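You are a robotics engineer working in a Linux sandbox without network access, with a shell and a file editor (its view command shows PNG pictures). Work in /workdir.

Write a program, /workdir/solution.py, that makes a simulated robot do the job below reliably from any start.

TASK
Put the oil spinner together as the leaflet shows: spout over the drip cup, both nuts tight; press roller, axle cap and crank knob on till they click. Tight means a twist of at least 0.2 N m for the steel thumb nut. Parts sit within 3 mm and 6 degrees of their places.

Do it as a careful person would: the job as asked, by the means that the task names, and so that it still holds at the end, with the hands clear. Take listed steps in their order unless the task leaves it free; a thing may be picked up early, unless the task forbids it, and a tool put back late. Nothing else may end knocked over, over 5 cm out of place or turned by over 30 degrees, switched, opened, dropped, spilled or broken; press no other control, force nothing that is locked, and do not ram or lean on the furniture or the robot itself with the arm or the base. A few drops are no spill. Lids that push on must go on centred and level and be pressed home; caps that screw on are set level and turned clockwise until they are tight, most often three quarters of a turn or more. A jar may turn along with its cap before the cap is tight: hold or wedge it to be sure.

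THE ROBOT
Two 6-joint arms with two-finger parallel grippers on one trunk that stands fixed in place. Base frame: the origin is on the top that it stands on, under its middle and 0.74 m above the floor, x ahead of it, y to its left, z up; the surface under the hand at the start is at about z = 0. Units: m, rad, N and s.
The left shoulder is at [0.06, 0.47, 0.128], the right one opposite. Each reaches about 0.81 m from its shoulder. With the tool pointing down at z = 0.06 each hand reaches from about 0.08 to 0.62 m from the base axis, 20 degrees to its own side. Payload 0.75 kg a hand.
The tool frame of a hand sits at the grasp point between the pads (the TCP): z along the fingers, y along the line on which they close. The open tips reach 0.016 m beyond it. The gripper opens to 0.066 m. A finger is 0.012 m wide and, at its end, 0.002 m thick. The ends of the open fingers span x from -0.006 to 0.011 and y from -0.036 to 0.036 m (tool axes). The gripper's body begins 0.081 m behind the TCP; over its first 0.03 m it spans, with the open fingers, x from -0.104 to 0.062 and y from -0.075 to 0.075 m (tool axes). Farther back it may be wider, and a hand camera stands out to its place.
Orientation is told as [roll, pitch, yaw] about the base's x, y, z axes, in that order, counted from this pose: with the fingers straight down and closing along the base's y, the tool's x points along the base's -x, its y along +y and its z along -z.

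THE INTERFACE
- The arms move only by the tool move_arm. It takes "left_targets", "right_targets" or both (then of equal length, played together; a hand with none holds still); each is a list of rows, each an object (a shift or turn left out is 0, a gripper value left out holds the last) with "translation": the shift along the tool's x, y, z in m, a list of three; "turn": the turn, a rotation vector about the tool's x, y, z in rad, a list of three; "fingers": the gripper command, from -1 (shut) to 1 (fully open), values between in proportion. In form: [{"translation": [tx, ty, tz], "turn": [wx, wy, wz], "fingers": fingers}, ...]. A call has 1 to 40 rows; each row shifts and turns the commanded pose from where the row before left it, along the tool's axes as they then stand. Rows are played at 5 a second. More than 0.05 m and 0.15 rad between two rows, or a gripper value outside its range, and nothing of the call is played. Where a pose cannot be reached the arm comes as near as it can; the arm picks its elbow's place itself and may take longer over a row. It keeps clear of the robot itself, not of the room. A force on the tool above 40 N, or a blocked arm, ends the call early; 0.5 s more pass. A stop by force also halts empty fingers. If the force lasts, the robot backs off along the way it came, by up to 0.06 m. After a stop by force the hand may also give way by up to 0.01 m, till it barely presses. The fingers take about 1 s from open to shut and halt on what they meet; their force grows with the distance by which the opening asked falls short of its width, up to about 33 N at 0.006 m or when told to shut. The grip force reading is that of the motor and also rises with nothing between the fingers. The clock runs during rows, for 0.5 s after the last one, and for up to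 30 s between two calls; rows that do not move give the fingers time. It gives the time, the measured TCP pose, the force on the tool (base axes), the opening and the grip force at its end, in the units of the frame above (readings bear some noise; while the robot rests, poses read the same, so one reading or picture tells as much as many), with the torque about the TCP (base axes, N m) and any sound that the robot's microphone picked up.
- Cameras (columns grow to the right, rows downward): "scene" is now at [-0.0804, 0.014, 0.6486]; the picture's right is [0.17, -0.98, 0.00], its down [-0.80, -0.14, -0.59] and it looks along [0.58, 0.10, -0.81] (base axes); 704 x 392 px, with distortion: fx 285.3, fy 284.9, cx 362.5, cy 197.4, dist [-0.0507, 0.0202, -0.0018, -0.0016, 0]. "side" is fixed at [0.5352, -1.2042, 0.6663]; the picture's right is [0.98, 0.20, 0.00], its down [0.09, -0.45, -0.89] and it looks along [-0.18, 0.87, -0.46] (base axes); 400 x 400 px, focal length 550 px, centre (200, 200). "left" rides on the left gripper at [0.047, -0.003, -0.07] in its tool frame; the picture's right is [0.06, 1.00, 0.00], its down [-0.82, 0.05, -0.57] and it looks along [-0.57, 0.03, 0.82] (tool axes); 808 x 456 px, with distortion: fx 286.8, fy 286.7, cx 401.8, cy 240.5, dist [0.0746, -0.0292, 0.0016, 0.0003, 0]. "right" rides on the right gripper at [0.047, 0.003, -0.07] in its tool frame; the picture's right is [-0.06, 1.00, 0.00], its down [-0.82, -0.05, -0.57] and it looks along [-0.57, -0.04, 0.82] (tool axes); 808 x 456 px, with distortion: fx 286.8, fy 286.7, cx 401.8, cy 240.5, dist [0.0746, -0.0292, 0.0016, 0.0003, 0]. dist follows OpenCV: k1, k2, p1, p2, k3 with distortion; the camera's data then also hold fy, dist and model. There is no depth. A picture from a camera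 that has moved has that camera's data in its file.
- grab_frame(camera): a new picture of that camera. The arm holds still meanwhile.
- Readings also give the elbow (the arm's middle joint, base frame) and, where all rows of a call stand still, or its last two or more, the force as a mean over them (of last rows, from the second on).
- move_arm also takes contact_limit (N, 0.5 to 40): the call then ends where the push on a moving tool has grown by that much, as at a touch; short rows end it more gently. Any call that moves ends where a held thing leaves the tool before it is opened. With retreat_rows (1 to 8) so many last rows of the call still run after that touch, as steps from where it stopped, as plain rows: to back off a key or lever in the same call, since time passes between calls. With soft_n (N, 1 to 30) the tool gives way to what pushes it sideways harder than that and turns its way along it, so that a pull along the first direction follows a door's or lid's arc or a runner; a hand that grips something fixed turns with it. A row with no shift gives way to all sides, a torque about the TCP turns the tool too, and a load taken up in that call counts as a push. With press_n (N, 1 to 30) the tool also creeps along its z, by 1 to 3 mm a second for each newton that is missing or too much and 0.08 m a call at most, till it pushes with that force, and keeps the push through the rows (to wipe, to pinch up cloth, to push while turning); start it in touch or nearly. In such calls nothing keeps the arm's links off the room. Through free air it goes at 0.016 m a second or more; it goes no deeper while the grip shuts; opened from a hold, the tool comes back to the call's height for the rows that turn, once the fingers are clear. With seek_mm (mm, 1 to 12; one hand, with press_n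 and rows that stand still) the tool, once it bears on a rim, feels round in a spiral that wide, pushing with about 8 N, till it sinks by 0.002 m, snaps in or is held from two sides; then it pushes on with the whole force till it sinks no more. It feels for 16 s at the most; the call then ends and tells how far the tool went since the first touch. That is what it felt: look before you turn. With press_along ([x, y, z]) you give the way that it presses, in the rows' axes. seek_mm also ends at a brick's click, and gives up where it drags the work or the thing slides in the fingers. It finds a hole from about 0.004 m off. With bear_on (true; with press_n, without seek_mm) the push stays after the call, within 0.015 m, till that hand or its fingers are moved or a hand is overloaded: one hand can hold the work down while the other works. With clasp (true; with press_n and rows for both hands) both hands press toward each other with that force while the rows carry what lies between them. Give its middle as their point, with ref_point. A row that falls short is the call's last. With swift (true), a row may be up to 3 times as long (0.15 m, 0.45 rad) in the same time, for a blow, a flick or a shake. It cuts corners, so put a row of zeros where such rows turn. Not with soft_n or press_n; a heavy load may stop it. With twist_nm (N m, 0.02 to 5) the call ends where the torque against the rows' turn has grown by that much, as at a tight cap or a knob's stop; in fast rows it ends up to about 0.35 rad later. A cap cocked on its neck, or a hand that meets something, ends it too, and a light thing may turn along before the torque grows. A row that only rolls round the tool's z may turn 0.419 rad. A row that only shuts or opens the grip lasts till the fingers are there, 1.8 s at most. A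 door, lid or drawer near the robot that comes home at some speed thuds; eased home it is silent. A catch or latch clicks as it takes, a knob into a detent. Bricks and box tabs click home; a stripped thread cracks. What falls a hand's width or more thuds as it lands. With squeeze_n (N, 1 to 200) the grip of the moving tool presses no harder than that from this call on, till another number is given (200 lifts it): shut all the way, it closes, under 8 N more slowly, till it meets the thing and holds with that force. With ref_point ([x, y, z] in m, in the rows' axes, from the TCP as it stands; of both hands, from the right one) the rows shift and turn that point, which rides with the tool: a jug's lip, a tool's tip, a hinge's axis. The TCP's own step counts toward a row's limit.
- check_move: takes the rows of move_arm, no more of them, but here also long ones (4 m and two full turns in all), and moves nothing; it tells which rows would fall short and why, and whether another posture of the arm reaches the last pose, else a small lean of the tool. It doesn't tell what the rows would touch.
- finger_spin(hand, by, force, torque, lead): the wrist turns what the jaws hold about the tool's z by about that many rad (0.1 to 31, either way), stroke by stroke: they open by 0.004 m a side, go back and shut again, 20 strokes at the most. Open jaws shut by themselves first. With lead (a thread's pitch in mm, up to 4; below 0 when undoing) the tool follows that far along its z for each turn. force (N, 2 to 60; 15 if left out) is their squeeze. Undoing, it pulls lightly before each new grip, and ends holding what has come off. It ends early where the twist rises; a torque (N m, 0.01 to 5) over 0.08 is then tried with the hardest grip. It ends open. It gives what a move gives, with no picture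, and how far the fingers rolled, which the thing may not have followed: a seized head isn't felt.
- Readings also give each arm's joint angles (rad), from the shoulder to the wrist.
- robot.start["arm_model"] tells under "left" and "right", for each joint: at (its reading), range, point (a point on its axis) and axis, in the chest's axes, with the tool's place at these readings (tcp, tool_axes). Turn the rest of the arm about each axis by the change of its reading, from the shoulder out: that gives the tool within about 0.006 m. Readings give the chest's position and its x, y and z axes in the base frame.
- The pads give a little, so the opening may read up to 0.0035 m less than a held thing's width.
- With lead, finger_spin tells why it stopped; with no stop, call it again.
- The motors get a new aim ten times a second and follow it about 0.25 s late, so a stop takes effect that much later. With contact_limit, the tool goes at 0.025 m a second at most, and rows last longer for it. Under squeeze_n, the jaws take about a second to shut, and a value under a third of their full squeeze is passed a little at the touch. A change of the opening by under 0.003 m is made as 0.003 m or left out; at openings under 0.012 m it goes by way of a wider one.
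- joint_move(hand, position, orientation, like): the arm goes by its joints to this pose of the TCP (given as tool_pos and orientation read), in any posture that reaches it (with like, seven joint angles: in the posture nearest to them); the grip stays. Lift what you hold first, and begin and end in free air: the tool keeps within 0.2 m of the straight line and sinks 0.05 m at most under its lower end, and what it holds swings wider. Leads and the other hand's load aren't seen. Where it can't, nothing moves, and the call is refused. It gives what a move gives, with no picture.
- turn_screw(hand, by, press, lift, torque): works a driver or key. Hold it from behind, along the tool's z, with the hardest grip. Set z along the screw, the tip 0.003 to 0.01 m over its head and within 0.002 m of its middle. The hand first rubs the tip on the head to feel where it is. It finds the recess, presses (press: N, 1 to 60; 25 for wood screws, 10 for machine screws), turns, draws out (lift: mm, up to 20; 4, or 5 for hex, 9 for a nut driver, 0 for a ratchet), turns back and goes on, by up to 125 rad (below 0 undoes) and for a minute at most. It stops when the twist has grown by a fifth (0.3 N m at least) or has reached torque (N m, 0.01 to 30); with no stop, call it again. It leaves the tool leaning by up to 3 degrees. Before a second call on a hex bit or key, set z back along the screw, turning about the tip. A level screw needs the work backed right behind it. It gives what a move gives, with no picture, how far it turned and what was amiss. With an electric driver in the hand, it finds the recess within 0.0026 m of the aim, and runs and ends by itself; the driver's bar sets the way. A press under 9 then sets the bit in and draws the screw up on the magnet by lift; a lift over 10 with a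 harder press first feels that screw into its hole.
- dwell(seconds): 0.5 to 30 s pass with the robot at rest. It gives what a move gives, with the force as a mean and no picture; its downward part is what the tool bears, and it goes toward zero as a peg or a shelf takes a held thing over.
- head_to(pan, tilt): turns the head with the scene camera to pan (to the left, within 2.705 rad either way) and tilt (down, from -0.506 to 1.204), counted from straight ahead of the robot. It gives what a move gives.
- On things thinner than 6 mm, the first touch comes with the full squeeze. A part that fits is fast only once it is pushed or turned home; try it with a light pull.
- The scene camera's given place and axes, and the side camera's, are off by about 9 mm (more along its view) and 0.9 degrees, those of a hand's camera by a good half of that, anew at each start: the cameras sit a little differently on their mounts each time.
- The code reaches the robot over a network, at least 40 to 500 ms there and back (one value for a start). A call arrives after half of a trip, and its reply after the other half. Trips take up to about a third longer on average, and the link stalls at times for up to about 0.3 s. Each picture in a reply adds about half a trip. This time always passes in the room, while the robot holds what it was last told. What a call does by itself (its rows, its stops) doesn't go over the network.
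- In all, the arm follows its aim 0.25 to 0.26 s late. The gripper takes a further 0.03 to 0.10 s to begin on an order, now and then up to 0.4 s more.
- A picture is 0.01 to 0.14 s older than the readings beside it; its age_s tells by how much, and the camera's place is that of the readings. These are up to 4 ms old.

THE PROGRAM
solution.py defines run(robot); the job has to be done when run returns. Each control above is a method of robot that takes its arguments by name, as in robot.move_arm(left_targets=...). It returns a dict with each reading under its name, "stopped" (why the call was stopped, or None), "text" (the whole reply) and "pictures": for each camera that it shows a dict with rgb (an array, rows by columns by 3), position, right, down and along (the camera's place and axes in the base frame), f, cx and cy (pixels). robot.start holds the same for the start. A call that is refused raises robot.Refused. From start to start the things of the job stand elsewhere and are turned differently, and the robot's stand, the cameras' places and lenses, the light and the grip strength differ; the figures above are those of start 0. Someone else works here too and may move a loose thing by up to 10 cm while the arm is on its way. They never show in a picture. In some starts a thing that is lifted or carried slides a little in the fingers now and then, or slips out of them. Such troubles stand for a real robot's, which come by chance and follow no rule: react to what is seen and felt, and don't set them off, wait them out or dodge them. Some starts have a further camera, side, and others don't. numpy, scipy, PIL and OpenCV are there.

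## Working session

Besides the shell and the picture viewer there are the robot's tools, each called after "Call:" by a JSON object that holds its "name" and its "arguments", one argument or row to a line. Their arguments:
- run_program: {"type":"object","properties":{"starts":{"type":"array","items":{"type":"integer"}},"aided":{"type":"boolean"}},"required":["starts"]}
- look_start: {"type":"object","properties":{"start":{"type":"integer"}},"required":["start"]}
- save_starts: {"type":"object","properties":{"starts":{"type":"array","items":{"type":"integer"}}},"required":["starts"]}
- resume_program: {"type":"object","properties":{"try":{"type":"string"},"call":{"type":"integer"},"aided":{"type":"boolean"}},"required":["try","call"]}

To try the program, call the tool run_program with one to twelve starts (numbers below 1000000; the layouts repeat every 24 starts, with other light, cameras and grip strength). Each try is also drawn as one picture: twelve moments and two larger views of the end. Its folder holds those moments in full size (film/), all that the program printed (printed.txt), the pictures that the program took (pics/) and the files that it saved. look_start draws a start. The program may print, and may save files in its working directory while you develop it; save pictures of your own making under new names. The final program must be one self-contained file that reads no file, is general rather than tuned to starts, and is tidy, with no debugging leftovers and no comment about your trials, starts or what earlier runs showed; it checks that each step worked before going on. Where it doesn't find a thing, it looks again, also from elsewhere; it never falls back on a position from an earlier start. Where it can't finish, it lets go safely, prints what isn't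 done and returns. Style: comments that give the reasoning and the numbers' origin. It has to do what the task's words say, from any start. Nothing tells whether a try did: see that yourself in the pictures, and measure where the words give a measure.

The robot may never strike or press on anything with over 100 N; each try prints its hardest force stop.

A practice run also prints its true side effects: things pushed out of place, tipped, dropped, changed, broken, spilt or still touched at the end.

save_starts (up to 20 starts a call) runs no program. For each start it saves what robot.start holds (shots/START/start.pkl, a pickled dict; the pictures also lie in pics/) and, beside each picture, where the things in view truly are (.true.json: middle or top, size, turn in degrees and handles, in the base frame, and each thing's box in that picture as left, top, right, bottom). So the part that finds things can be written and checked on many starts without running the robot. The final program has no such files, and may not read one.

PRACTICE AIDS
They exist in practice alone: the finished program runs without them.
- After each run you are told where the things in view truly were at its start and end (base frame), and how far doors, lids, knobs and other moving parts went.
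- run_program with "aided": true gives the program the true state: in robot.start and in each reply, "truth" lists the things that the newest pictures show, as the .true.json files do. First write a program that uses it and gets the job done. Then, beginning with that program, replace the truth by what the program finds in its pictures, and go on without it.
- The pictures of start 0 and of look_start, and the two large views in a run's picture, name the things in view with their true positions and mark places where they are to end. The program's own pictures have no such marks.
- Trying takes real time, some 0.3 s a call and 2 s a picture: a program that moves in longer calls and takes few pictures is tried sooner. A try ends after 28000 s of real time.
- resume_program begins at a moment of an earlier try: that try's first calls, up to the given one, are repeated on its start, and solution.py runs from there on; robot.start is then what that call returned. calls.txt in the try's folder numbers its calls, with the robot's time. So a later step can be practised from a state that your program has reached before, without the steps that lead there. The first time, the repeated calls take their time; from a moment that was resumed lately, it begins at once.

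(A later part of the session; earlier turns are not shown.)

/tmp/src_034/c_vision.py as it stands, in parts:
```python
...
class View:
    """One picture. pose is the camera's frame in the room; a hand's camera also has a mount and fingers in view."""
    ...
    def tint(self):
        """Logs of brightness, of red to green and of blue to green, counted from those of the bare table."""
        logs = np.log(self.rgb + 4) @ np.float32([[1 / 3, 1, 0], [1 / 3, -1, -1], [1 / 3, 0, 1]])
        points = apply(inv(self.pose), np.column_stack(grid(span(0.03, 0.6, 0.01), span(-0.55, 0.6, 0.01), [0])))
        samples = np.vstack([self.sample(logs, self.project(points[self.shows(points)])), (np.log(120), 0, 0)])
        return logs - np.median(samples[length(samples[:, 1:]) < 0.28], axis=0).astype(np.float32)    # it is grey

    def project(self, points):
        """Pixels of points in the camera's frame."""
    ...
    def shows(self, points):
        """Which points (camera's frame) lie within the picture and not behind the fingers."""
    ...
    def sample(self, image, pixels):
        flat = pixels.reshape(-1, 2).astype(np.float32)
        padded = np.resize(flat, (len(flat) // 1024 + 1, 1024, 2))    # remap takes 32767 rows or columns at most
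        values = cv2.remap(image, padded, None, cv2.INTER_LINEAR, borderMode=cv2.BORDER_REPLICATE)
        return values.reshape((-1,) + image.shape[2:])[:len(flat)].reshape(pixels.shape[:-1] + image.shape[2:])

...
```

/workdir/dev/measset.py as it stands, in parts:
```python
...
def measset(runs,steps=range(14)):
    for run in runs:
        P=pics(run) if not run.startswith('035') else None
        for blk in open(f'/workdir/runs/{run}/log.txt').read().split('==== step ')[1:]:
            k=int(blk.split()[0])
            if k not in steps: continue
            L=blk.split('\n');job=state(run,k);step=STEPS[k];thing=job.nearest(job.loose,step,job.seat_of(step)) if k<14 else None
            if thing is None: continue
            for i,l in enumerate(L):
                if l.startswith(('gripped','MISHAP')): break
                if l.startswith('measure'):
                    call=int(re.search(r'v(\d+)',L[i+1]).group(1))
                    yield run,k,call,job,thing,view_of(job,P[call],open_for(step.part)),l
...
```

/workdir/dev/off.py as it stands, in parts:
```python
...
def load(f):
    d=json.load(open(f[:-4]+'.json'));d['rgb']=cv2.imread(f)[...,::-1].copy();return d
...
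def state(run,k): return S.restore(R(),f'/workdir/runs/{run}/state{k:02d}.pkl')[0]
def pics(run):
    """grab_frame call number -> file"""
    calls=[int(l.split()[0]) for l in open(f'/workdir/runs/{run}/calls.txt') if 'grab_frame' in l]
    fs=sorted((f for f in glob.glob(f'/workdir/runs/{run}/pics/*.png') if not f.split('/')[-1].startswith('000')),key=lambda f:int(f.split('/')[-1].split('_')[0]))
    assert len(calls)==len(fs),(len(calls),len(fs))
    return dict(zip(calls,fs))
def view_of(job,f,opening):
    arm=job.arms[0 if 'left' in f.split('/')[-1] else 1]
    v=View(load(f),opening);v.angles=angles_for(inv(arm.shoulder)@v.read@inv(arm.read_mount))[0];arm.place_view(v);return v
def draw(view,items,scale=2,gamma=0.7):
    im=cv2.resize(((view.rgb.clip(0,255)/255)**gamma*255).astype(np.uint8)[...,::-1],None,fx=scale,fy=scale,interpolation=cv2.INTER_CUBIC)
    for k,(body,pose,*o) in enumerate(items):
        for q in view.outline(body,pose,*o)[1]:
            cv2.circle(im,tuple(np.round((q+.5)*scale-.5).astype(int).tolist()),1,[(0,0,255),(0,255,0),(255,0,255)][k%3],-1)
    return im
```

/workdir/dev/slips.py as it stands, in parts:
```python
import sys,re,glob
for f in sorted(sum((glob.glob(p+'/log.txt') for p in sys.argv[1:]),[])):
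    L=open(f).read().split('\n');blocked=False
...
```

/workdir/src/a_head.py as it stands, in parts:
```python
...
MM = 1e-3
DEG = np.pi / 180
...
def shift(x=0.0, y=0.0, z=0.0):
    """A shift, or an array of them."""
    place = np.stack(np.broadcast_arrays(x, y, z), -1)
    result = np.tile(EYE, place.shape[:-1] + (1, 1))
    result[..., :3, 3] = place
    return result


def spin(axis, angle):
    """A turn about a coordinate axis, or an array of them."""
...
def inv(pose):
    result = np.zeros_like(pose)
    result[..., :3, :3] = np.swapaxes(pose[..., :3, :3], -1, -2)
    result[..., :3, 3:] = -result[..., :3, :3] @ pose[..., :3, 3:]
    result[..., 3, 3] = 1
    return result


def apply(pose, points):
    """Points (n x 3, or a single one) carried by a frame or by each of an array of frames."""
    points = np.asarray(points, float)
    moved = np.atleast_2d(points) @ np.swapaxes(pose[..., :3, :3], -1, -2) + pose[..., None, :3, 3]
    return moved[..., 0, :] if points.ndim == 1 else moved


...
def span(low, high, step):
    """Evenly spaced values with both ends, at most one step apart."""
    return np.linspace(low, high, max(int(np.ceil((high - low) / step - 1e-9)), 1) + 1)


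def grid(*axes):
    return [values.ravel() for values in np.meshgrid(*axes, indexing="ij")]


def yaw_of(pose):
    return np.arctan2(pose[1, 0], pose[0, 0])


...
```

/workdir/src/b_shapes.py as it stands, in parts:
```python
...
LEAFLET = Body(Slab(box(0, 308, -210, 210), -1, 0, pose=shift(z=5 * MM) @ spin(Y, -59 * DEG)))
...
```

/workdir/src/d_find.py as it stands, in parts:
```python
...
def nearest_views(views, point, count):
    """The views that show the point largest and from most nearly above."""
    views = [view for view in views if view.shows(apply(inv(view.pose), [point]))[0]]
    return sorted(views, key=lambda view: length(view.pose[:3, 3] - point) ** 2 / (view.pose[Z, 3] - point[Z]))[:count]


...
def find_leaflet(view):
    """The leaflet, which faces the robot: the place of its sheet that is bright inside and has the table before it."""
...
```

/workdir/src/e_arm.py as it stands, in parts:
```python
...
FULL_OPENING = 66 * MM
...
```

View /tmp/o.png

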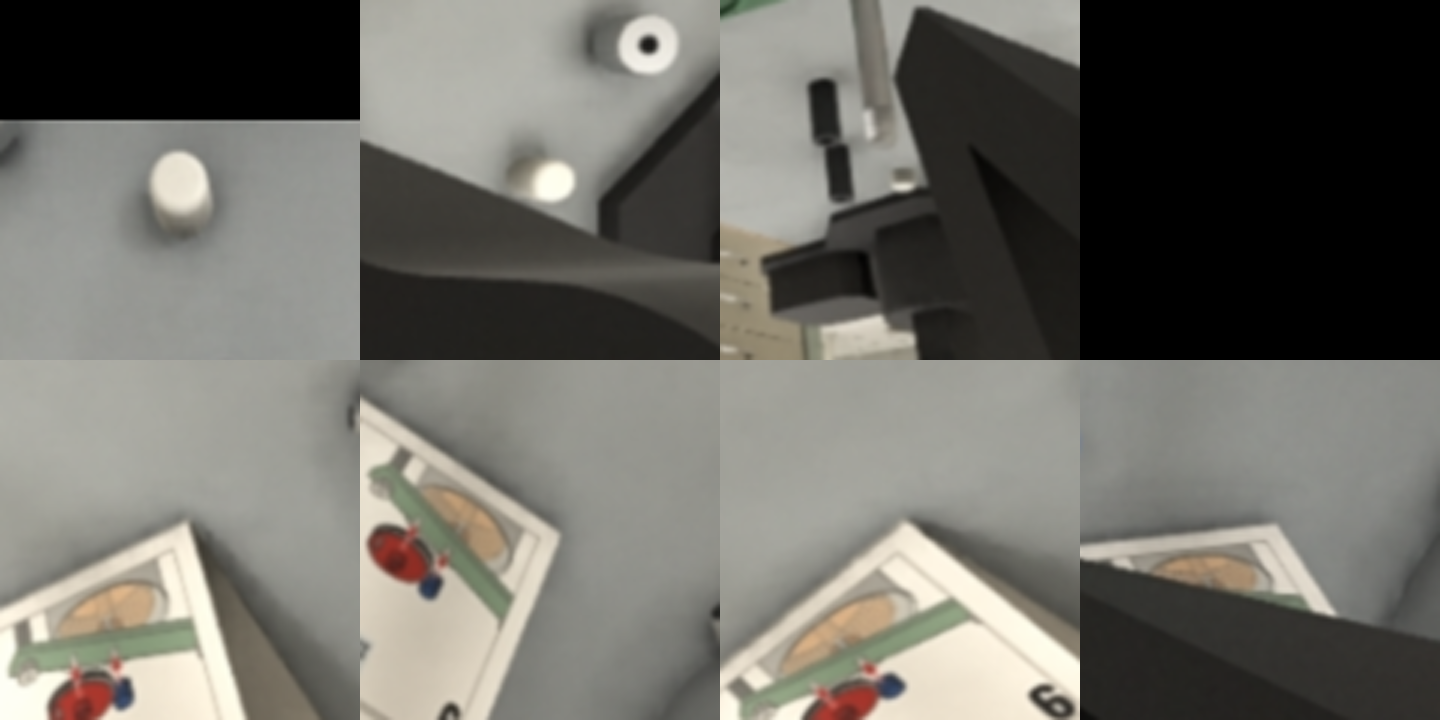

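```bash
cd /workdir; for d in runs/0[2-4]*_start*; do grep -H -B3 "move_arm stopped in row.*held thing left" $d/log.txt 2>/dev/null | grep -E "left the tool|^[^ ]*grip |slip\?" | cut -c1-130; done | sed 's/runs\///; s/\/log.txt//' | tail -50
cat > /tmp/a.py <<'E'
exec(open('/workdir/dev/off.py').read())
for d in sorted(glob.glob('/workdir/runs/040_*')):
    run=d.split('/')[-1];job=state(run,0)
    print(run,job.leaflet[:3,3]/MM,yaw_of(job.leaflet)/DEG)
E
python /tmp/a.py
```

```text
023_start0-grip drum 0.21 196 [-0.06  0.01  0.1  -0.07 -0.27  0.03] free 0.22 0.20 [-0.77 -0.4   0.53 -0.08 -0.16 -1.
023_start0:   >> 115 move_arm stopped in row 6 (left hand): the held thing left the tool; the commanded pose is now t
023_start0:   >> 427 move_arm stopped in row 9 (right hand): the held thing left the tool; the commanded pose is now 
023_start10:   >> 340 move_arm stopped in row 1 (left hand): the held thing left the tool; the commanded pose is now 
026_start9:   >> 352 move_arm stopped in row 16 (left hand): the held thing left the tool
027_start10-grip lid 0.65 209 [ 0.02 -0.17 -0.05  0.35 -0.09 -0.19] free 0.64 [ 0.05 -0.09 -0.02  0.01  0.   -0.03]
027_start10:   >> 196 move_arm stopped in row 22 (left hand): the held thing left the tool
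028_start1-grip thumb nut 0.36 124 [ 0.01 -0.03 -0.01  0.05 -0.06  0.13] free 0.60 [ 1.47 -3.19 -0.15 -0.35  0.01  0.
028_start1:   >> 397 move_arm stopped in row 6 (left hand): the held thing left the tool
028_start1-grip thumb nut 0.22 125 [ 0.   -0.03 -0.01  0.25 -0.49 -0.05] free 0.76 [  4.06 -12.31  -0.25   0.97   0.5
028_start1:   >> 422 move_arm stopped in row 4 (left hand): the held thing left the tool
031_start10-grip thumb nut 0.74 126 [-0.01  0.09 -0.   -0.6   0.16  0.26] free 0.83 [-0.38  0.71  0.01 -0.01  0.01  0
031_start10:   >> 314 move_arm stopped in row 5 (left hand): the held thing left the tool
031_start5:   >> 554 move_arm stopped in row 2 (right hand): the held thing left the tool
031_start9:   >> 560 move_arm stopped in row 3 (right hand): the held thing left the tool
036_start9-grip thumb nut 0.88 128 [ 0.03  0.03 -0.1   0.45  0.05 -0.03] free 0.90 [ 0.49  0.2  -0.28  0.05  0.   -0.
036_start9:   >> 495 move_arm stopped in row 6 (right hand): the held thing left the tool
039_start0-grip basket 0.90 252 [-0.03  0.03  0.04  0.12  0.02 -0.9 ] free 0.90 [-0.03  0.    0.   -0.   -0.03 -0.04]
039_start0:   >> 160 move_arm stopped in row 6 (left hand): the held thing left the tool
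040_start0-grip thumb nut 0.88 144 [-0.02  0.03  0.09 -0.41 -0.08  0.55] free 0.94 [-0.3  -0.09  0.23 -0.29 -0.02  0.
040_start0:   >> 292 move_arm stopped in row 6 (right hand): the held thing left the tool
040_start5-grip hand wheel 0.78 303 [ 0.06 -0.03 -0.08 -0.97  0.04  0.4 ] free 0.79 [ 0.27  0.02  0.34 -0.01  0.02  0
040_start5:   >> 619 move_arm stopped in row 6 (right hand): the held thing left the tool
040_start7-grip basket 0.92 221 [-0.02  0.09  0.02 -0.01  0.02 -0.11] free 0.92 [-0.    0.02 -0.   -0.02 -0.    0.  ]
040_start7:   >> 137 move_arm stopped in row 6 (left hand): the held thing left the tool
040_start9:   >> 553 move_arm stopped in row 1 (right hand): the held thing left the tool
040_start9:   >> 584 move_arm stopped in row 3 (right hand): the held thing left the tool
040_start9:   >> 614 move_arm stopped in row 7 (right hand): the held thing left the tool
040_start9:   >> 685 move_arm stopped in row 3 (right hand): the held thing left the tool
040_start0 [538.08 -10.33   0.  ] -0.024215149719815927
040_start10 [535.26 -12.62  -0.  ] -0.5678008139427193
040_start2 [544.94 -19.63   0.  ] -0.7365506076336318
040_start5 [547.37 -20.22   0.  ] 0.8060695793364416
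040_start6 [534.69  -7.83   0.  ] 0.29302826750044597
040_start7 [537.16  -7.43   0.  ] 0.4610030815223401
040_start8 [578.53 -34.48   0.  ] 2.057102282626243
040_start9 [536.09 -10.13   0.  ] -0.12343404940744032
```

```bash
cd /workdir; cat src/f_plan.py
```

```text
# ---------------------------------------------------------------- room to move

class Hull:
    """A convex piece of the hand or its load, in the tool's frame."""

    def __init__(self, corners):
        self.corners = corners
        self.planes = np.unique(ConvexHull(corners).equations.round(6), axis=0).astype(np.float32)

    @classmethod
    def tapered(cls, *sections):
        """From cross-sections (z, x from, x to, y from, y to), in mm."""
        return cls(np.array([(x, y, z) for z, *sides in sections for x, y in box(*sides)]) * MM)

    @classmethod
    def round_load(cls, part, grip):
        """An upright prism round a part, which sits at grip in the tool's frame."""
        plan = part.body.cloud[:, :2]
        plan = np.unique(plan[(plan @ ring(1, 0, 16)[0][:, :2].T).argmax(0)], axis=0)
        return cls(apply(grip, np.vstack([np.c_[plan, np.full(len(plan), z)] for z in (0, part.height)])))

    def distance(self, points):
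        return (points @ self.planes[:, :3].T + self.planes[:, 3]).max(-1)


# From the gripper's given sizes and its pictures. A finger's y counts outwards from its pad.
FINGERTIP = Hull.tapered((15.5, -2, 11.5, 0, 2.5), (-32, -22, 22, 0, 24))
FINGER_ROOT = Hull.tapered((-32, -22, 22, 0, 24), (-48, -28, 40, 0, 42), (-81, -38, 55, 0, 42))
GRIPPER = [Hull.tapered((-81, -45, 62, -75, 75), (-125, -45, 62, -75, 75)),       # rail
           Hull.tapered((-81, -104, -30, -30, 30), (-150, -104, -30, -30, 30)),   # the bracket beside it
           Hull.tapered((-125, -45, 45, -45, 45), (-240, -45, 45, -45, 45))]      # wrist
FOREARM_RADIUS = 40 * MM
FAR_ENOUGH = 30 * MM    # gaps are not told apart beyond this
SLIM = 4 * MM           # the fingertips' place is known that much better than the rest of the hand's

# The robot's own standing parts, measured in the pictures: the mast, which leans back, and the arms' feet.
# An arm keeps some 25 mm off its own foot, so the feet are taken to be as wide as the plates under them.
ROBOT = Body(Tube(52, 0, 85), Tube(32, 60, 400, turn=spin(Y, -20 * DEG), at=(20, 0, 0)),
             *[Tube(105, 0, 170, at=(60, y, 0)) for y in (-470, 470)])


def hand_gap(poses, opening, points, load=None):
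    """The least distance from the hand, and its load, to any of the points, for each tool pose."""
    hulls = [FINGERTIP, FINGER_ROOT, *GRIPPER] + ([load] if load else [])
    corners = np.vstack([hull.corners for hull in hulls] + [(0, -0.075, 0)])
    low, high = corners.min(0) - FAR_ENOUGH, corners.max(0) + FAR_ENOUGH
    gaps = np.full(len(poses), FAR_ENOUGH)
    for first in range(0, len(poses), 32):
        some = poses[first:first + 32]
        bounds = apply(some, corners).reshape(-1, 3)
        near = points[((points > bounds.min(0) - FAR_ENOUGH) & (points < bounds.max(0) + FAR_ENOUGH)).all(1)]
        local = apply(inv(some), near).astype(np.float32)
        inside = ((local > low) & (local < high)).all(-1)
        local = local[inside]
        mirrored = np.c_[local[:, X], abs(local[:, Y]) - np.float32(opening / 2), local[:, Z]]
        distances = np.full(inside.shape, FAR_ENOUGH)
        distances[inside] = np.min([FINGERTIP.distance(mirrored) + SLIM, FINGER_ROOT.distance(mirrored)]
                                   + [hull.distance(local) for hull in hulls[2:]], axis=0)
        gaps[first:first + 32] = distances.min(1, initial=FAR_ENOUGH)
    return gaps


def hand_corners(opening, load=None):
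    """The corners of the fingertips, and those of all the rest."""
    tips, roots = (np.vstack([(hull.corners + [0, opening / 2, 0]) * [1, side, 1] for side in (-1, 1)])
                   for hull in (FINGERTIP, FINGER_ROOT))
    return tips, np.vstack([roots] + [hull.corners for hull in GRIPPER + ([load] if load else [])])


class Room:
    """What the hands have to keep clear of: points on things, the table and the wall behind the leaflet."""

    def __init__(self, points, wall, floor=0.0):
        self.points, self.wall, self.floor = points, wall, floor

    def above(self, floor):
        """The room for a hand that takes something from that level as it would from the table."""
        return Room(self.points[self.points[:, Z] > floor + 2 * MM], self.wall, floor)

    @cached_property
    def plan(self):
        return cKDTree(self.points[self.points[:, Z] < 0.15, :2])

    def gap(self, arm, angles, opening, load=None):
        """The distance to things and the wall, and the height of the lowest corner, for each set of angles."""
        elbow, wrist, tool = (arm.root @ pose for pose in links(angles + arm.zeros))
        tips, rest = (apply(tool, corners) for corners in hand_corners(opening, load))
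        gaps = np.minimum(hand_gap(tool, opening, self.points, load),
                          self.wall - np.maximum(tips[..., X].max(1), rest[..., X].max(1)))
        forearm = np.linspace(elbow[:, :3, 3], wrist[:, :3, 3], 8)[2:]
        gaps = np.minimum(gaps, self.tall_tree.query(forearm, distance_upper_bound=0.08)[0].min(0) - FOREARM_RADIUS)
        return gaps, np.minimum(tips[..., Z].min(1) + SLIM, rest[..., Z].min(1))

    @cached_property
    def tall_tree(self):
        return cKDTree(self.points[self.points[:, Z] > 0.08])

    def way(self, arm, goal, opening, load=None):
        """Stations (joint angles) of a short, free way to the goal, or None."""
        ends = np.array([arm.angles, goal])
        end_places = arm.pose_at(ends)[:, :3, 3]

        def leeway(angles):
            gaps, heights = self.gap(arm, angles, opening, load)
            return np.minimum(gaps, heights / 3)    # well above the table, where a small part may lie unseen

        def detours(end):
            pose = arm.pose_at(end)
            inward = unit((arm.root[:3, 3] - pose[:3, 3]) * [1, 1, 0])
            rise, pull = grid([0, 0.03, 0.06, 0.1, 0.15, 0.2], [0, 0.04, 0.09, 0.16])
            angles, spare = arm.solve(shift(pull * inward[X], pull * inward[Y], rise) @ pose)
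            return [end] + list(angles[1:][spare[1:] > 0])

        def travel(start, end):
            return length((end - start) * [0.4, 0.4, 0.3, 0.15, 0.15, 0.08])

        def free(start, end):
            key = start.tobytes() + end.tobytes()
            if key not in known:
                angles = np.linspace(start, end, int(travel(start, end) / 0.012) + 2)
                # The arm trails its path by up to 10 mm; near the ends it goes slowly and may pass closer.
                from_ends = length(arm.pose_at(angles)[:, None, :3, 3] - end_places)
                known[key] = (leeway(angles) >= np.minimum((at_ends - 2 * MM + 0.1 * from_ends).min(1), 18 * MM)).all()
            return known[key]

        known, at_ends = {}, leeway(ends)
        ways = [(ends[0], up, down, ends[1]) for up in detours(ends[0]) for down in detours(ends[1])]
        for stations in sorted(ways, key=lambda way: sum(map(travel, way, way[1:]))):
            if free(*stations[:2]) and free(*stations[2:]) and free(*stations[1:3]):
                return [stations[0]] + [b for a, b in zip(stations, stations[1:]) if travel(a, b) > 0]
        return None


# ---------------------------------------------------------------- grips and routes

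TILTS = np.array([-40, -30, -20, -10, 0, 8, 15, 22, 30, 37, 45, 55]) * DEG   # positive lowers the camera's side
SIDE_TILTS = np.r_[70:181:15, 195:311:15] * DEG
PLAY = 7 * MM       # between each open pad and the part
REGRIP = 10.0       # the price of setting a part down and taking it again; the other prices count against it


def open_for(part):
    return min(part.width * MM + 2 * PLAY, FULL_OPENING)


def pad_of(part):
    """The point of the tool that comes to lie between the pads on the part: 4 mm up from the fingertips."""
    return np.array([part.pad, 0, 11.5]) * MM


def lift_for(part):
    """From the grip up to where the fingertips are well above the part."""
    return max(part.height - part.floor * MM + 35 * MM, 55 * MM)


def grasps_of(part, tilts):
    """Tool frames in the part's frame, grips by tilts, and which of them the part's own shape allows."""
    hands = spin(Y, -tilts) @ DOWNWARD @ shift(*-pad_of(part))
    tips = apply(hands, FINGERTIP.corners[FINGERTIP.corners[:, Z] > 0])[..., Z]
    heights = np.select([np.cos(tilts) > 0.5, np.cos(tilts) < -0.5],
                        [part.floor * MM - tips.min(1), part.height - part.floor * MM - tips.max(1)], part.height / 2)
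    x, y, heading = np.array(part.grips).T
    grasps = (shift(x * MM, y * MM) @ spin(Z, heading))[:, None] @ shift(z=heights) @ hands
    allowed = hand_gap(grasps.reshape(-1, 4, 4), open_for(part), part.body.cloud) > SLIM + 0.5 * MM
    return grasps, allowed.reshape(grasps.shape[:2])


@dataclass
class Move:
    arm: Arm
    grasp: np.ndarray    # the tool in the part's frame as it is taken
    target: np.ndarray   # where the part is brought
    final: bool


@dataclass
class Stop:
    """A place where a part is taken or put down, with a price for each arm, grip and tilt."""

    pose: np.ndarray
    lift: float          # how far the hand goes straight up and down there
    room: Room
    prices: np.ndarray
    checked: np.ndarray  # for each arm, whether nearness is in the prices yet


class Router:
    """Finds the cheapest chain of grips that takes a part from where it lies to its goal.

    Prices are for lean, stretch and nearness to other things, and for being like a tool pose that has failed.
    A move costs the prices at both its ends. Nearness is slow to work out, so it is added only where it counts.
    """

    def __init__(self, arms, part, grasps, allowed, failed, slack=0.0):
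        self.arms, self.part, self.grasps, self.allowed, self.failed = arms, part, grasps, allowed, failed
        self.slack = slack    # how much nearer to things than planned a hand may be once it holds the part

    @classmethod
    def for_loose(cls, arms, thing, failed):
        return cls(arms, thing.part, *grasps_of(thing.part, np.r_[TILTS, SIDE_TILTS] if thing.lean else TILTS), failed)

    @classmethod
    def for_held(cls, arm, failed):
        """The grip is given, but a round part may still be put down at any heading."""
        grasps = (spin(Z, HEADINGS if arm.held.part.is_round else HEADINGS[:1]) @ inv(arm.held.pose))[:, None]
        return cls([arm], arm.held.part, grasps, np.ones(grasps.shape[:2], bool), failed, 3 * MM)

    def stop(self, pose, room, lift=None, extra=0.0):
        lift = lift or lift_for(self.part)
        tools = pose @ self.grasps
        usable = self.allowed & (abs(tools[..., Z, Y]) < 0.5) & (tools[..., Z, Z] < -0.45)
        tools, prices = tools[usable], np.full((len(self.arms),) + usable.shape, np.inf)
        tilt, roll = np.arctan2(-tools[:, Z, X], -tools[:, Z, Z]) / DEG, np.arcsin(tools[:, Z, Y]) / DEG
        tips, rest = (apply(tools, corners)[..., Z].min(1) - room.floor + self.slack
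                      for corners in hand_corners(open_for(self.part)))
        common = (0.025 * abs(tilt) + 0.05 * np.maximum(-tilt, 0) + 0.3 * np.maximum(abs(roll) - 7, 0)
                  + np.where((tips > 0.3 * MM) & (rest > 6 * MM), 0, np.inf))
        for other in self.failed:
            common += 6 * ((length(tools[:, :3, 3] - other[:3, 3]) < 0.03) & (np.einsum("nij,ij->n", tools[:, :3, :3], other[:3, :3]) > 2.8))
        for arm, own in zip(self.arms, prices):
            (angles, spare), spare_above = arm.solve(tools), arm.solve(shift(z=lift) @ tools)[1]
            spare = np.minimum(spare, spare_above)
            price = 0.5 * angles[:, 3] ** 2 + 0.15 * angles[:, 5] ** 2 + np.maximum(2 - spare / SUPPLE, 0) ** 2
            own[usable] = np.where(spare > 0, common + price, np.inf)
        return Stop(pose, lift, room, prices + extra, np.zeros(len(self.arms), bool))

    def check(self, stop, number):
        """Raises an arm's prices by how near its open hand comes to other things on its way down."""
        arm, usable = self.arms[number], np.isfinite(stop.prices[number])
        gaps, least = np.full(usable.sum(), FAR_ENOUGH), 6 * MM - self.slack
        for rise in span(0, stop.lift, 35 * MM):
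            left = gaps > least
            if left.any():
                angles = arm.solve(shift(z=rise) @ stop.pose @ self.grasps[usable][left])[0]
                gaps[left] = np.minimum(gaps[left], stop.room.gap(arm, angles, open_for(self.part))[0])
        stop.prices[number][usable] += np.where(gaps > least, 4 * np.maximum((22 * MM - gaps) / (16 * MM), 0) ** 2, np.inf)
        stop.checked[number] = True

    def cheapest_of(self, stops):
        """The stop, the grasp and the price that are best for a single taking or putting down."""
        while stops:
            stop = min(stops, key=lambda stop: stop.prices.min() + 0.5 * (not stop.checked.all()))
            arm, grip, tilt = np.unravel_index(stop.prices.argmin(), stop.prices.shape)
            if stop.checked[arm] or not np.isfinite(stop.prices.min()):
                return stop, self.grasps[grip, tilt], stop.prices.min()
            self.check(stop, arm)
        return None, None, np.inf

    def spots(self, room, leans):
        """Stops at free places on the table, the roomier the cheaper."""
        part, found = self.part, []
        x, y = grid(span(0.09, 0.45, 0.03), span(-0.39, 0.39, 0.03))
        for lean in leans:
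            plan = apply(part.resting(lean), part.body.cloud)[:, :2]
            plan = plan[ConvexHull(plan).vertices]
            plan = np.vstack([np.linspace(a, b, 1 + int(length(b - a) / 0.02), endpoint=False)
                              for a, b in zip(plan, np.roll(plan, 1, 0))] + [(0, 0)])
            yaws = HEADINGS[:1] if part.is_round and lean == UPRIGHT else HEADINGS[::2]
            for yaw in yaws:
                stands = shift(x, y) @ spin(Z, yaw)
                free = room.plan.query(apply(stands, np.c_[plan, np.zeros(len(plan))])[..., :2])[0].min(1)
                price = 30 * np.maximum(0.07 - free, 0)
                chosen, apart = [], 0.04 if len(yaws) == 1 else 0.08
                for k in np.argsort(price + 0.1 * abs(y)):
                    if free[k] > 18 * MM and all(np.hypot(x[k] - x[j], y[k] - y[j]) > apart for j in chosen):
                        chosen.append(k)
                found += [self.stop(stands[k] @ part.resting(lean), room, extra=price[k]) for k in chosen]
        return found

    def first_move(self, start, goal, direct=True):
        """The first move of the cheapest chain, or None. Without direct the chain has a stop on the table."""
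        stops = [start, goal]
        chain, total = self.cheapest_chain(stops, 1) if direct else (None, np.inf)
        if total > REGRIP + 2:
            stops += self.spots(goal.room, self.part.rests if lean_of(start.pose) > LYING / 2 else [UPRIGHT])
            other, other_total = self.cheapest_chain(stops, 3)
            chain, total = (other, other_total) if other_total < total else (chain, total)
        if chain is None:
            return None
        arm, kind, stop = chain[0]
        grip, tilt = ((start.prices[arm, :, kind].argmin(), kind) if self.part.is_round
                      else np.unravel_index(kind, self.allowed.shape))
        note("chain", self.part.name, total, [(self.arms[a].side, k) for a, k, _ in chain])
        return Move(self.arms[arm], self.grasps[grip, tilt], stops[stop].pose, stop == 1)

    def cheapest_chain(self, stops, most):
        """The cheapest chain from the first stop to the second, as [(arm, kind of grasp, stop)], and its price.

        It has one move if most is 1, else from two up to most.
        """
        while True:
            # A round part may be put down at another heading, so only the tilt has to match at both ends.
            prices = np.array([(stop.prices.min(1) if self.part.is_round else stop.prices.reshape(len(self.arms), -1))
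                               + 0.5 * ~stop.checked[:, None] for stop in stops]).reshape(len(stops), -1)
            reached, history, best = np.r_[0, np.full(len(stops) - 1, np.inf)], [], (np.inf, 0)
            for count in range(1, most + 1):
                taken = reached[:, None] + prices
                put = taken.min(0) + prices
                history.append((taken.argmin(0), put.argmin(1)))
                reached = put.min(1)
                if (count > 1 or most == 1) and reached[1] < best[0]:
                    best = (reached[1], count)
                reached[:2] = np.inf
                reached += REGRIP
            if best[1] == 0:
                return None, np.inf
            chain, stop, unchecked = [], 1, set()
            for source, way in history[best[1] - 1::-1]:
                arm, kind = divmod(way[stop], prices.shape[1] // len(self.arms))
                chain.insert(0, (arm, kind, stop))
                unchecked |= {(end, arm) for end in (stop, source[way[stop]]) if not stops[end].checked[arm]}
                stop = source[way[stop]]
            if not unchecked:
                return chain, best[0]
            for stop, arm in unchecked:
                self.check(stops[stop], arm)


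def free_arc(arm, room, axis, grasp, opening):
    """The widest range of headings (high, low) through which the hand can go round an upright axis at that grasp."""
    headings = np.arange(0, 720, 4) * DEG
    angles, spare = arm.solve(axis @ spin(Z, headings) @ grasp)
    usable = (spare > 0) & (abs(angles[:, 3]) < 1.3) & (abs(angles[:, 5]) < 2.7)
    usable[:90][usable[:90]] = usable[90:][usable[90:]] = room.gap(arm, angles[:90][usable[:90]], opening)[0] > 9 * MM
    for least in np.array([1, 0.75, 0.5, 0.25]) * SUPPLE:    # the arm stretches further only to make up a radian
        widest = max(np.split(np.arange(len(headings)), np.flatnonzero(~usable | (spare < least))), key=len)
        if len(widest) > 15:
            break
    return (headings[widest[-1]], headings[widest[1]]) if len(widest) > 1 else (0.0, 0.0)
```

```bash
cd /workdir; cat > /tmp/a.py <<'E'
exec(open('/workdir/dev/off.py').read())
import time
def find_leaflet2(views, x, y, yaw=0.0):
    along, across = grid(span(4, 304, 20) * MM, span(-204, 204, 34) * MM)
    inside = apply(LEAFLET.shapes[0][1], np.c_[along, across, 0 * along])
    border = inside[(along < 5 * MM) | ((abs(across) > 200 * MM) & (along < 0.09))]
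    outside = border + np.where(border[:, :1] < 5 * MM, (-10 * MM, 0, -8 * MM), np.sign(border * (0, 1, 0)) * 14 * MM)
    poses=shift(x,y)@spin(Z,yaw);sc=0
    for view in views:
        local=[apply(inv(view.pose) @ poses, points) for points in (border, outside)]
        light=[view.sample(view.tint[..., 0], view.project(p)) for p in local]
        sc=sc+(np.clip(light[0] - light[1], -0.3, 0.3)*view.shows(local[0])*view.shows(local[1])).mean(1)
    return poses[sc.argmax()],sc.max()/len(views)
for d in sorted(glob.glob('/workdir/runs/040_*')+glob.glob('/workdir/runs/039_*')):
    run=d.split('/')[-1];job=state(run,0);P_=pics(run)
    n=int([l for l in open(f'/workdir/runs/{run}/log.txt') if l.startswith('==== step 0')][0].split()[4])
    fs=[f for c,f in sorted(P_.items()) if c<=n]
    scene=View(load([f for f in fs if 'scene' in f][0]))
    a=find_leaflet(scene);scene.pose=job.head
    b,sb=find_leaflet2([scene],*grid(span(0.3, 0.66, 0.004), span(-0.3, 0.3, 0.006)))
    views=[view_of(job,f,FULL_OPENING) for f in fs if 'scene' not in f][6:30]
    t=time.time()
    c,sc=find_leaflet2(nearest_views(views,b[:3,3],8),*grid(b[0,3]+span(-0.06,0.06,0.003),b[1,3]+span(-0.06,0.06,0.004),span(-3,3,1.5)*DEG))
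    print(run,job.leaflet[:2,3]/MM,'scene',a[:2,3]/MM,b[:2,3]/MM,round(sb,2),'hand',c[:2,3]/MM,round(yaw_of(c)/DEG,1),round(sc,2),round(time.time()-t,1))
    if run in('040_start8','040_start5'): cv2.imwrite(f'/tmp/o{run[-1]}.png',draw(scene,[(LEAFLET,b),(LEAFLET,c)],2,1))
E
python /tmp/a.py
```

```text
039_start0 [538.29  -9.9 ] scene [568.  -6.] [536. -12.] 0.3 hand [539. -12.] 0.0 0.18 1.0
039_start1 [540.18 -10.43] scene [552. -18.] [540. -12.] 0.3 hand [540. -12.] 0.0 0.19 1.1
039_start2 [544.92 -19.12] scene [536. -24.] [548. -24.] 0.3 hand [545. -12.] -1.5 0.2 1.1
039_start3 [ 539.12 -100.1 ] scene [ 552. -108.] [ 540. -102.] 0.3 hand [ 540. -102.] 1.5 0.19 1.2
039_start4 [442.34  -9.87] scene [452. -24.] [444. -12.] 0.3 hand [441.  -8.] 0.0 0.19 1.1
039_start5 [547.17 -20.84] scene [576.  -6.] [536.  -6.] 0.3 hand [530.  -6.] -1.5 0.13 1.1
039_start6 [534.57  -7.66] scene [536.   0.] [536.  -6.] 0.3 hand [536.  -2.] 0.0 0.17 1.1
039_start8 [578.61 -32.96] scene [580. -24.] [544. -12.] 0.3 hand [544.  -8.] 0.0 0.19 1.1
040_start0 [538.08 -10.33] scene [568.  -6.] [540. -12.] 0.3 hand [537. -12.] 0.0 0.2 1.0
040_start10 [535.26 -12.62] scene [540.   0.] [536. -12.] 0.29 hand [536.  -8.] -1.5 0.16 1.0
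040_start2 [544.94 -19.63] scene [536. -24.] [544. -24.] 0.3 hand [547. -20.] -1.5 0.2 1.0
040_start5 [547.37 -20.22] scene [576.  -6.] [536.  -6.] 0.3 hand [530.  -2.] -1.5 0.13 0.9
040_start6 [534.69  -7.83] scene [536.   6.] [536.  -6.] 0.3 hand [536.  -2.] 0.0 0.18 1.0
040_start7 [537.16  -7.43] scene [532. -18.] [536.  -6.] 0.3 hand [539.  -6.] 0.0 0.17 0.8
040_start8 [578.53 -34.48] scene [580. -24.] [544. -12.] 0.3 hand [544.  -8.] 0.0 0.19 1.0
040_start9 [536.09 -10.13] scene [552.  -6.] [540.  -6.] 0.28 hand [537. -14.] 0.0 0.24 1.1
```

View /tmp/o8.png

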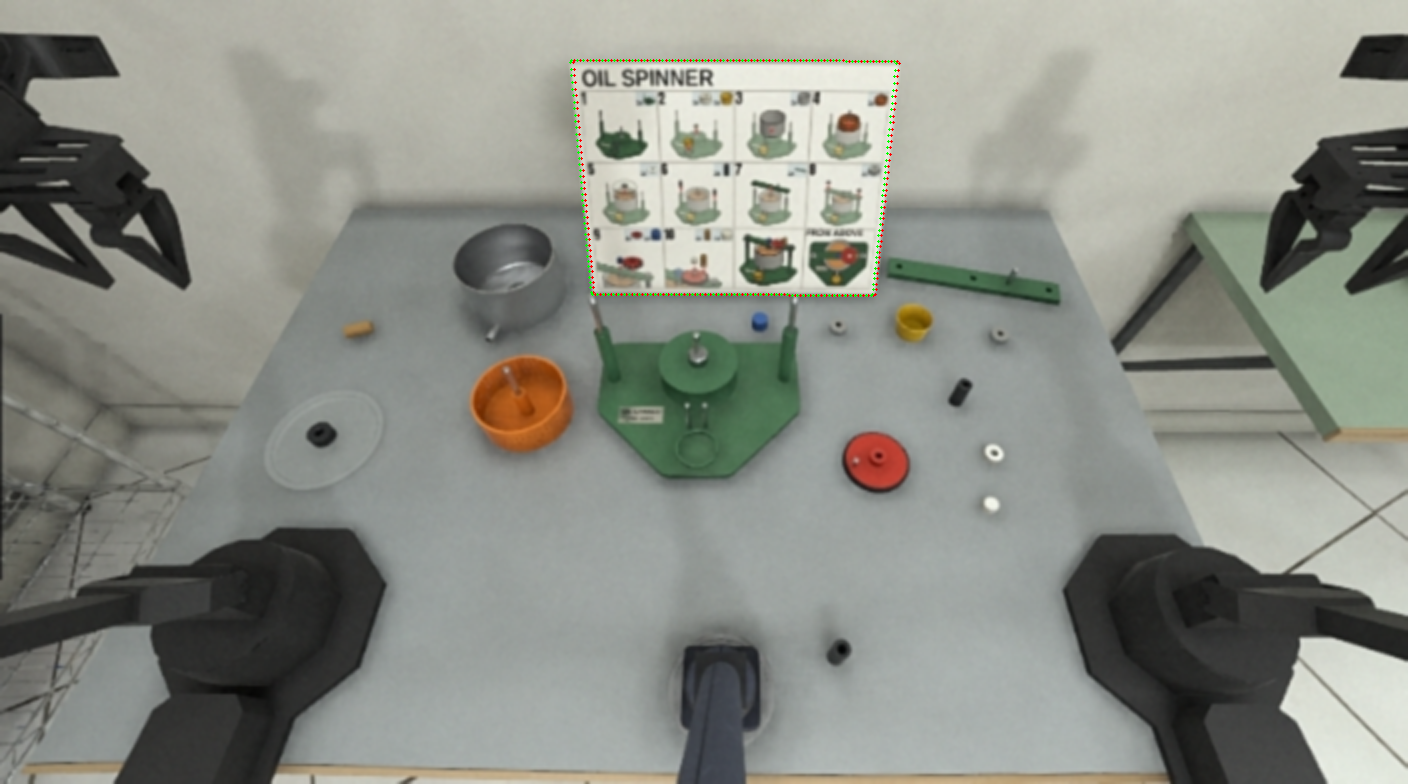

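```bash
cd /workdir; cat src/e_arm.py; sed -n 338,362p src/h_job.py
```

```text
# ---------------------------------------------------------------- the arms

# Link lengths from robot.start["arm_model"]. The joint angles used here are zero with the arm stretched out
# level; the limits are the model's, a little narrowed.
UPPER_ARM, FOREARM, HAND = 0.3059, 0.3, 0.1998
FLANGE = spin(Y, 90 * DEG)
LOWEST = np.array([-2.9, -3.1, 0.0, -2.0, 0.25, -2.9])
HIGHEST = np.array([2.9, -0.25, 2.6, 2.0, 2.1, 2.9])
STRETCH = 0.595                 # shoulder to wrist; at the full 0.606 the elbow would have no control left
SUPPLE = 15 * MM                # the spare reach for fine work; it leaves the elbow bent by 34 degrees
DOWNWARD = spin(Y, 180 * DEG)   # the tool at orientation zero
FULL_OPENING = 66 * MM
LENS = {"left": np.array([47.25, -2.9, -70.5]) * MM, "right": np.array([47.25, 2.9, -70.5]) * MM}    # as given, tool frame

# A joint comes to rest short of its aim: by its friction, either way, and by its sag. Both were measured over
# many moves, in degrees, as a constant and a share for each N m that the arm's own weight puts on the joint.
FRICTION = np.array([[0.16, 0.53, 0.44, 0.1, 0.22, 0.14], [0, 0.08, 0, 0, 0, 0]]) * DEG
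SAG = np.array([[0, 0.18, 0.41, 0, 0, 0], [0, 0.15, 0, 0.66, 0.28, 0]]) * DEG


def links(angles):
    """The frames of elbow, wrist and tool, from the shoulder."""
    q = np.moveaxis(angles, -1, 0)
    elbow = spin(Z, q[0]) @ spin(Y, q[1]) @ shift(UPPER_ARM)
    wrist = elbow @ spin(Y, q[2]) @ shift(FOREARM)
    return elbow, wrist, wrist @ spin(X, q[3]) @ spin(Y, q[4]) @ spin(X, q[5]) @ shift(HAND) @ FLANGE


def angles_for(tool):
    """Joint angles, elbow up, for tool frames given from the shoulder, and the stretch that they take."""
    wrist = tool[..., :3, 3] - HAND * tool[..., :3, Z]
    stretch = length(wrist)
    far = np.clip(stretch, 0.02, UPPER_ARM + FOREARM - 1e-6)
    swing = np.arctan2(wrist[..., Y], wrist[..., X])
    lift = -np.arcsin(wrist[..., Z] / stretch) - np.arccos((UPPER_ARM**2 + far**2 - FOREARM**2) / (2 * UPPER_ARM * far))
    bend = np.arccos((far**2 - UPPER_ARM**2 - FOREARM**2) / (2 * UPPER_ARM * FOREARM))
    rest = spin(Y, -lift - bend) @ spin(Z, -swing) @ tool @ FLANGE.T
    return np.stack([swing, lift, bend, np.arctan2(rest[..., 1, 0], -rest[..., 2, 0]),
                     np.arccos(np.clip(rest[..., 0, 0], -1, 1)), np.arctan2(rest[..., 0, 1], rest[..., 0, 2])], -1), stretch


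def burden(angles):
    """The moments (N m) of the arm's weight that matter, taking 8, 9 and 9 N for upper arm, forearm and hand."""
    elbow, wrist, tool = links(angles)
    hand = 9 * 0.4 * (tool - wrist)[..., :3, 3]
    arm = 8.5 * elbow[..., :3, 3] + 13.5 * wrist[..., :3, 3] + hand
    axes = (elbow[..., :3, Y], wrist[..., :3, X], (wrist @ spin(X, angles[..., 3]))[..., :3, Y])
    result = np.zeros(angles.shape)
    for joint, axis, lever in zip((1, 3, 4), axes, (arm, hand, hand)):
        result[..., joint] = axis[..., Y] * lever[..., X] - axis[..., X] * lever[..., Y]
    return result


def eased(count):
    """Shares of a way for so many rows, starting and ending gently."""
    speed = np.minimum(np.minimum(np.arange(count), np.arange(count)[::-1]) + 0.5, 2.0)
    return np.cumsum(speed) / speed.sum()


def rows_for(way, turn, pace):
    """How many eased rows a move of that length and turn takes at this share of the greatest speed."""
    return int(np.ceil(max(way / 0.04, turn / 0.12) / pace + 1.5))


class Link:
    """The line to the robot, with its latest readings and the sounds it has reported."""

    def __init__(self, robot):
        self.robot, self.reply, self.heard = robot, robot.start, ""

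    def call(self, control, **arguments):
        try:
            self.reply = getattr(self.robot, control)(**arguments)
        except self.robot.Refused as refusal:
            raise Mishap(f"{control} was refused: {refusal}") from refusal
        self.heard += str(self.reply.get("heard", ""))
        return self.reply

    def picture(self, camera):
        return self.robot.grab_frame(camera=camera)["pictures"][camera]


class Arm:
    """One arm. angles are the joints as read; pose is where the tool truly is, given the measured errors."""

    def __init__(self, link, side):
        self.link, self.side = link, side
        start = link.robot.start
        self.shoulder = shift(*np.add(start["chest position"], start["arm_model"][side]["point"][1]))
        # The tool's place is read with a fixed offset of about a millimetre, which the camera's place is free of.
        camera, self.offset = View(start["pictures"][side]).read, np.zeros(3)
        self.offset = np.clip(apply(self.read_pose, LENS[side]) - camera[:3, 3], -2 * MM, 2 * MM)
        self.read_mount = inv(self.read_pose) @ camera
        self.set_errors(np.zeros(18))
        self.aim = self.read_pose       # the commanded pose, from which the rows count
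        self.adrift = True              # whether that is only a guess, as at first and after a stop
        self.bias = np.zeros(6)         # what the friction model leaves unexplained, such as a load's sag
        self.moves = 0                  # free moves since the load last changed
        self.held = None
        self.errand = None              # while the hand is down among things: its goal, and how far it came down

    def set_errors(self, errors):
        """The errors of the shoulder's frame, of the six joints' zeros and of the camera's mount."""
        self.errors, self.zeros = errors, errors[6:12]
        self.root, self.mount = self.shoulder @ nudge(errors[:6]), self.read_mount @ nudge(errors[12:])

    def reading(self, name):
        return self.link.reply[f"{self.side}_{name}"]

    @property
    def read_pose(self):
        return frame(Rotation.from_euler("xyz", self.reading("orientation")).as_matrix(),
                     self.reading("tool_pos") - self.offset) @ DOWNWARD

    @property
    def angles(self):
        return angles_for(inv(self.shoulder) @ self.read_pose)[0]

    @property
    def pose(self):
        return self.pose_at(self.angles)

    @property
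    def opening(self):
        return self.reading("grip_width")

    @property
    def has_lost_load(self):
        return self.held is not None and self.opening < self.held.part.width * MM / 2

    def pose_at(self, angles):
        return self.root @ links(angles + self.zeros)[2]

    def solve(self, poses):
        """The joint angles for true poses, and the spare reach (m), which is negative where there are none."""
        angles, stretch = angles_for(inv(self.root) @ poses)
        angles = angles - self.zeros
        return angles, np.where(((angles > LOWEST) & (angles < HIGHEST)).all(-1), STRETCH - stretch, -1.0)

    def look(self):
        view = View(self.link.picture(self.side), self.opening)
        view.angles = angles_for(inv(self.shoulder) @ view.read @ inv(self.read_mount))[0]
        self.place_view(view)
        return view

    def place_view(self, view):
        view.mount, view.tool = self.mount, self.pose_at(view.angles)
        view.pose = view.tool @ self.mount

    def take_aim(self):
        """Makes the commanded pose a known one; only in free air."""
        self.bias, self.moves = np.zeros(6), 0
        aim = self.shoulder @ links(self.angles + self.lead(self.angles, 0))[2]
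        self.link.call("joint_move", hand=self.side, position=aim[:3, 3].tolist(), like=list(self.reading("joint angles")),
                       orientation=Rotation.from_matrix((aim @ DOWNWARD.T)[:3, :3]).as_euler("xyz").tolist())
        self.aim, self.adrift = aim, False

    def send(self, aims, opening=None, rest=1, **options):
        """Plays rows through the commanded poses, then holds still for some rows."""
        rows = []
        for aim in aims:
            step = step_of(inv(self.aim) @ aim)
            most = 0.41 if abs(np.delete(step, Z)).max() < 1e-7 else 0.145    # a row's limits; a plain roll may be longer
            count = int(max(length(step[:3]) / most, length(step[3:]) / 0.048)) + 1
            for k in range(count):
                row = step_of(inv(nudge(step * k / count)) @ nudge(step * (k + 1) / count)).round(7)
                rows.append({"translation": row[3:].tolist(), "turn": row[:3].tolist()})
            self.aim = aim
        rows += [{"translation": [0.0, 0.0, 0.0]} for _ in range(rest)]
        if opening is not None:
            rows[0]["fingers"] = float(np.clip(2 * opening / FULL_OPENING - 1, -1, 1))
        for first in range(0, len(rows), 40):
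            reply = self.link.call("move_arm", **{f"{self.side}_targets": rows[first:first + 40]}, **options)
            if reply["stopped"]:
                self.aim, self.adrift = self.read_pose, True
                break
        return reply

    def lead(self, angles, way):
        """The aim's lead over joints that move forward (way 1) or back (-1), or that are to stay put (0)."""
        moments = burden(angles)
        return way * (FRICTION[0] + FRICTION[1] * moments) - SAG[0] - SAG[1] * moments + self.bias

    def drive(self, path, free=True, **options):
        """Moves the joints through the rows of the path. Only moves in free air teach about friction."""
        path = np.atleast_2d(path)
        steps = np.diff(np.vstack([self.angles, path]), axis=0)
        way = np.sign(steps) * (abs(steps) > 1e-5)
        for k in range(1, len(way)):
            way[k] = np.where(way[k] == 0, way[k - 1], way[k])
        reply = self.send(self.shoulder @ links(path + self.lead(path, way))[2], **options)
        if reply["stopped"]:
            if free:
                raise Mishap(reply["stopped"])
        elif free:
            # Each call's aim is off by about a millimetre at random, so a miss is believed only in part.
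            miss = abs(way[-1]) * np.clip(path[-1] - self.angles, -DEG, DEG)
            self.bias = np.clip(self.bias + max(1 / (self.moves + 1.5), 0.25) * miss, -1.3 * DEG, 1.3 * DEG)
            self.moves += 1
        return reply

    def swept(self, stations, pace=1.0):
        """The rows of a path that runs straight, in joint angles, from station to station."""
        rows = []
        for start, end in zip(stations, stations[1:]):
            poses = self.pose_at(np.linspace(start, end, 9))
            steps = step_of(inv(poses[:-1]) @ poses[1:])
            count = rows_for(length(steps[:, 3:]).sum(), length(steps[:, :3]).sum(), pace)
            rows.append(start + eased(count)[:, None] * (end - start))
        return np.vstack(rows)

    def straight(self, goal, pace=0.5):
        """The rows of a path on which the tool runs straight to the goal."""
        start = self.pose
        step = step_of(inv(start) @ goal)
        shares = eased(rows_for(length(step[3:]), length(step[:3]), pace))
        return self.solve(np.array([start @ nudge(share * step) for share in shares]))[0]

    def glide(self, goal, pace=0.5, **options):
        return self.drive(self.straight(goal, pace), **options)

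    def withdraw(self, **options):
        """Goes straight up to the height from which the errand began."""
        goal, lift = self.errand
        self.glide(shift(z=max(goal[Z, 3] + lift - self.pose[Z, 3], 0)) @ self.pose, **options)
        self.errand = None

    def rates(self, point):
        """How the tool turns and how a point of it (room) moves with each joint: 6 x 6."""
        moved = self.pose_at(self.angles + 1e-5 * np.eye(6)) @ inv(self.pose)
        return step_of(shift(*-point) @ moved @ shift(*point)).T / 1e-5

    def settle(self, goal, point, tolerance=0.5 * MM, turn=2 * DEG):
        """Brings a point of the tool (its frame) to its place in the goal pose; gives the miss (room).

        Turning the shoulder or the elbow back means crossing up to 20 mm of slack, so the last millimetres are
        made with the swing and the wrist, at the price of a fraction of a degree in lean.
        """
        allowed = np.array([0.8 * DEG, 0.8 * DEG, turn, tolerance, tolerance, 2 * MM])
        for attempt in range(7):
            here = apply(self.pose, point)
            miss = step_of(shift(*-here) @ goal @ inv(self.pose) @ shift(*here))
            if attempt >= SETTLELOG: note("      settle", attempt, miss / np.repeat([DEG, MM], 3), self.angles / DEG, self.bias / DEG, self.reading("contact_force"))
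            if attempt == 6 or (length(miss[3:5]) < tolerance and (abs(miss) < allowed).all()):
                return miss[3:]
            rates = self.rates(here) / allowed[:, None]
            for joints in ([0, 4], [0, 4, 5], [0, 3, 4, 5], [0, 1, 3, 4, 5], [0, 1, 2, 3, 4, 5]):
                step = np.zeros(6)
                step[joints] = np.linalg.lstsq(rates[:, joints], miss / allowed, rcond=None)[0]
                if abs(rates @ step - miss / allowed).max() < 0.85:
                    break
            self.drive(self.angles + np.where(abs(step) > 0.02 * DEG, step, 0))

    def grip(self, opening, **options):
        return self.send([], opening, **options)


        aside, misses = (0, 0), []
        for _ in range(10):
            arm.glide(tool_at(step.depth + 2 * HOVER, aside), 0.3)    # a long way down may overshoot by 6 mm
            measure()
            miss = arm.settle(tool_at(step.depth + HOVER, aside), held.pose[:3, 3], 0.7 * MM, (2 if part.is_round else 0.3) * DEG)
            note("settled", length(miss[:2]) / MM, (height() - step.depth) / MM)
            if length(miss[:2]) > 1.3 * MM:    # it has sunk onto the pin on its way
                note("RESETTLE")
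                continue
            arm.glide(tool_at(max(step.depth - 9 * MM, -2 * MM), aside), 0.15, free=False)
            note("in", (height() - step.depth) / MM, step_of(inv(seat()) @ arm.pose @ held.pose) / np.repeat([DEG, MM], 3), arm.reading("contact_force"))
            if entered < height() < step.depth - 2.5 * MM:    # on the taper, or only trailing: the same push tells
                aside = place()[:2]
                arm.glide(tool_at(height() - 8 * MM, aside), 0.15, free=False)
                note("in2", (height() - step.depth) / MM, step_of(inv(seat()) @ arm.pose @ held.pose) / np.repeat([DEG, MM], 3), arm.reading("contact_force"))
            if height() < entered:
                break
            note("BLOCKED")
            misses.append(place() - (0, 0, step.depth))
            arm.glide(tool_at(step.depth + 3 * HOVER, aside), 0.3)
            aside = likeliest_aim(np.array(misses), unit((inv(seat()) @ arm.pose)[:2, X]))
        else:
            raise Mishap(f"the {part.name} does not go onto its pin")
        if step.depth > 8 * MM:
            arm.glide(tool_at(0, aside), 0.2, free=False)
```

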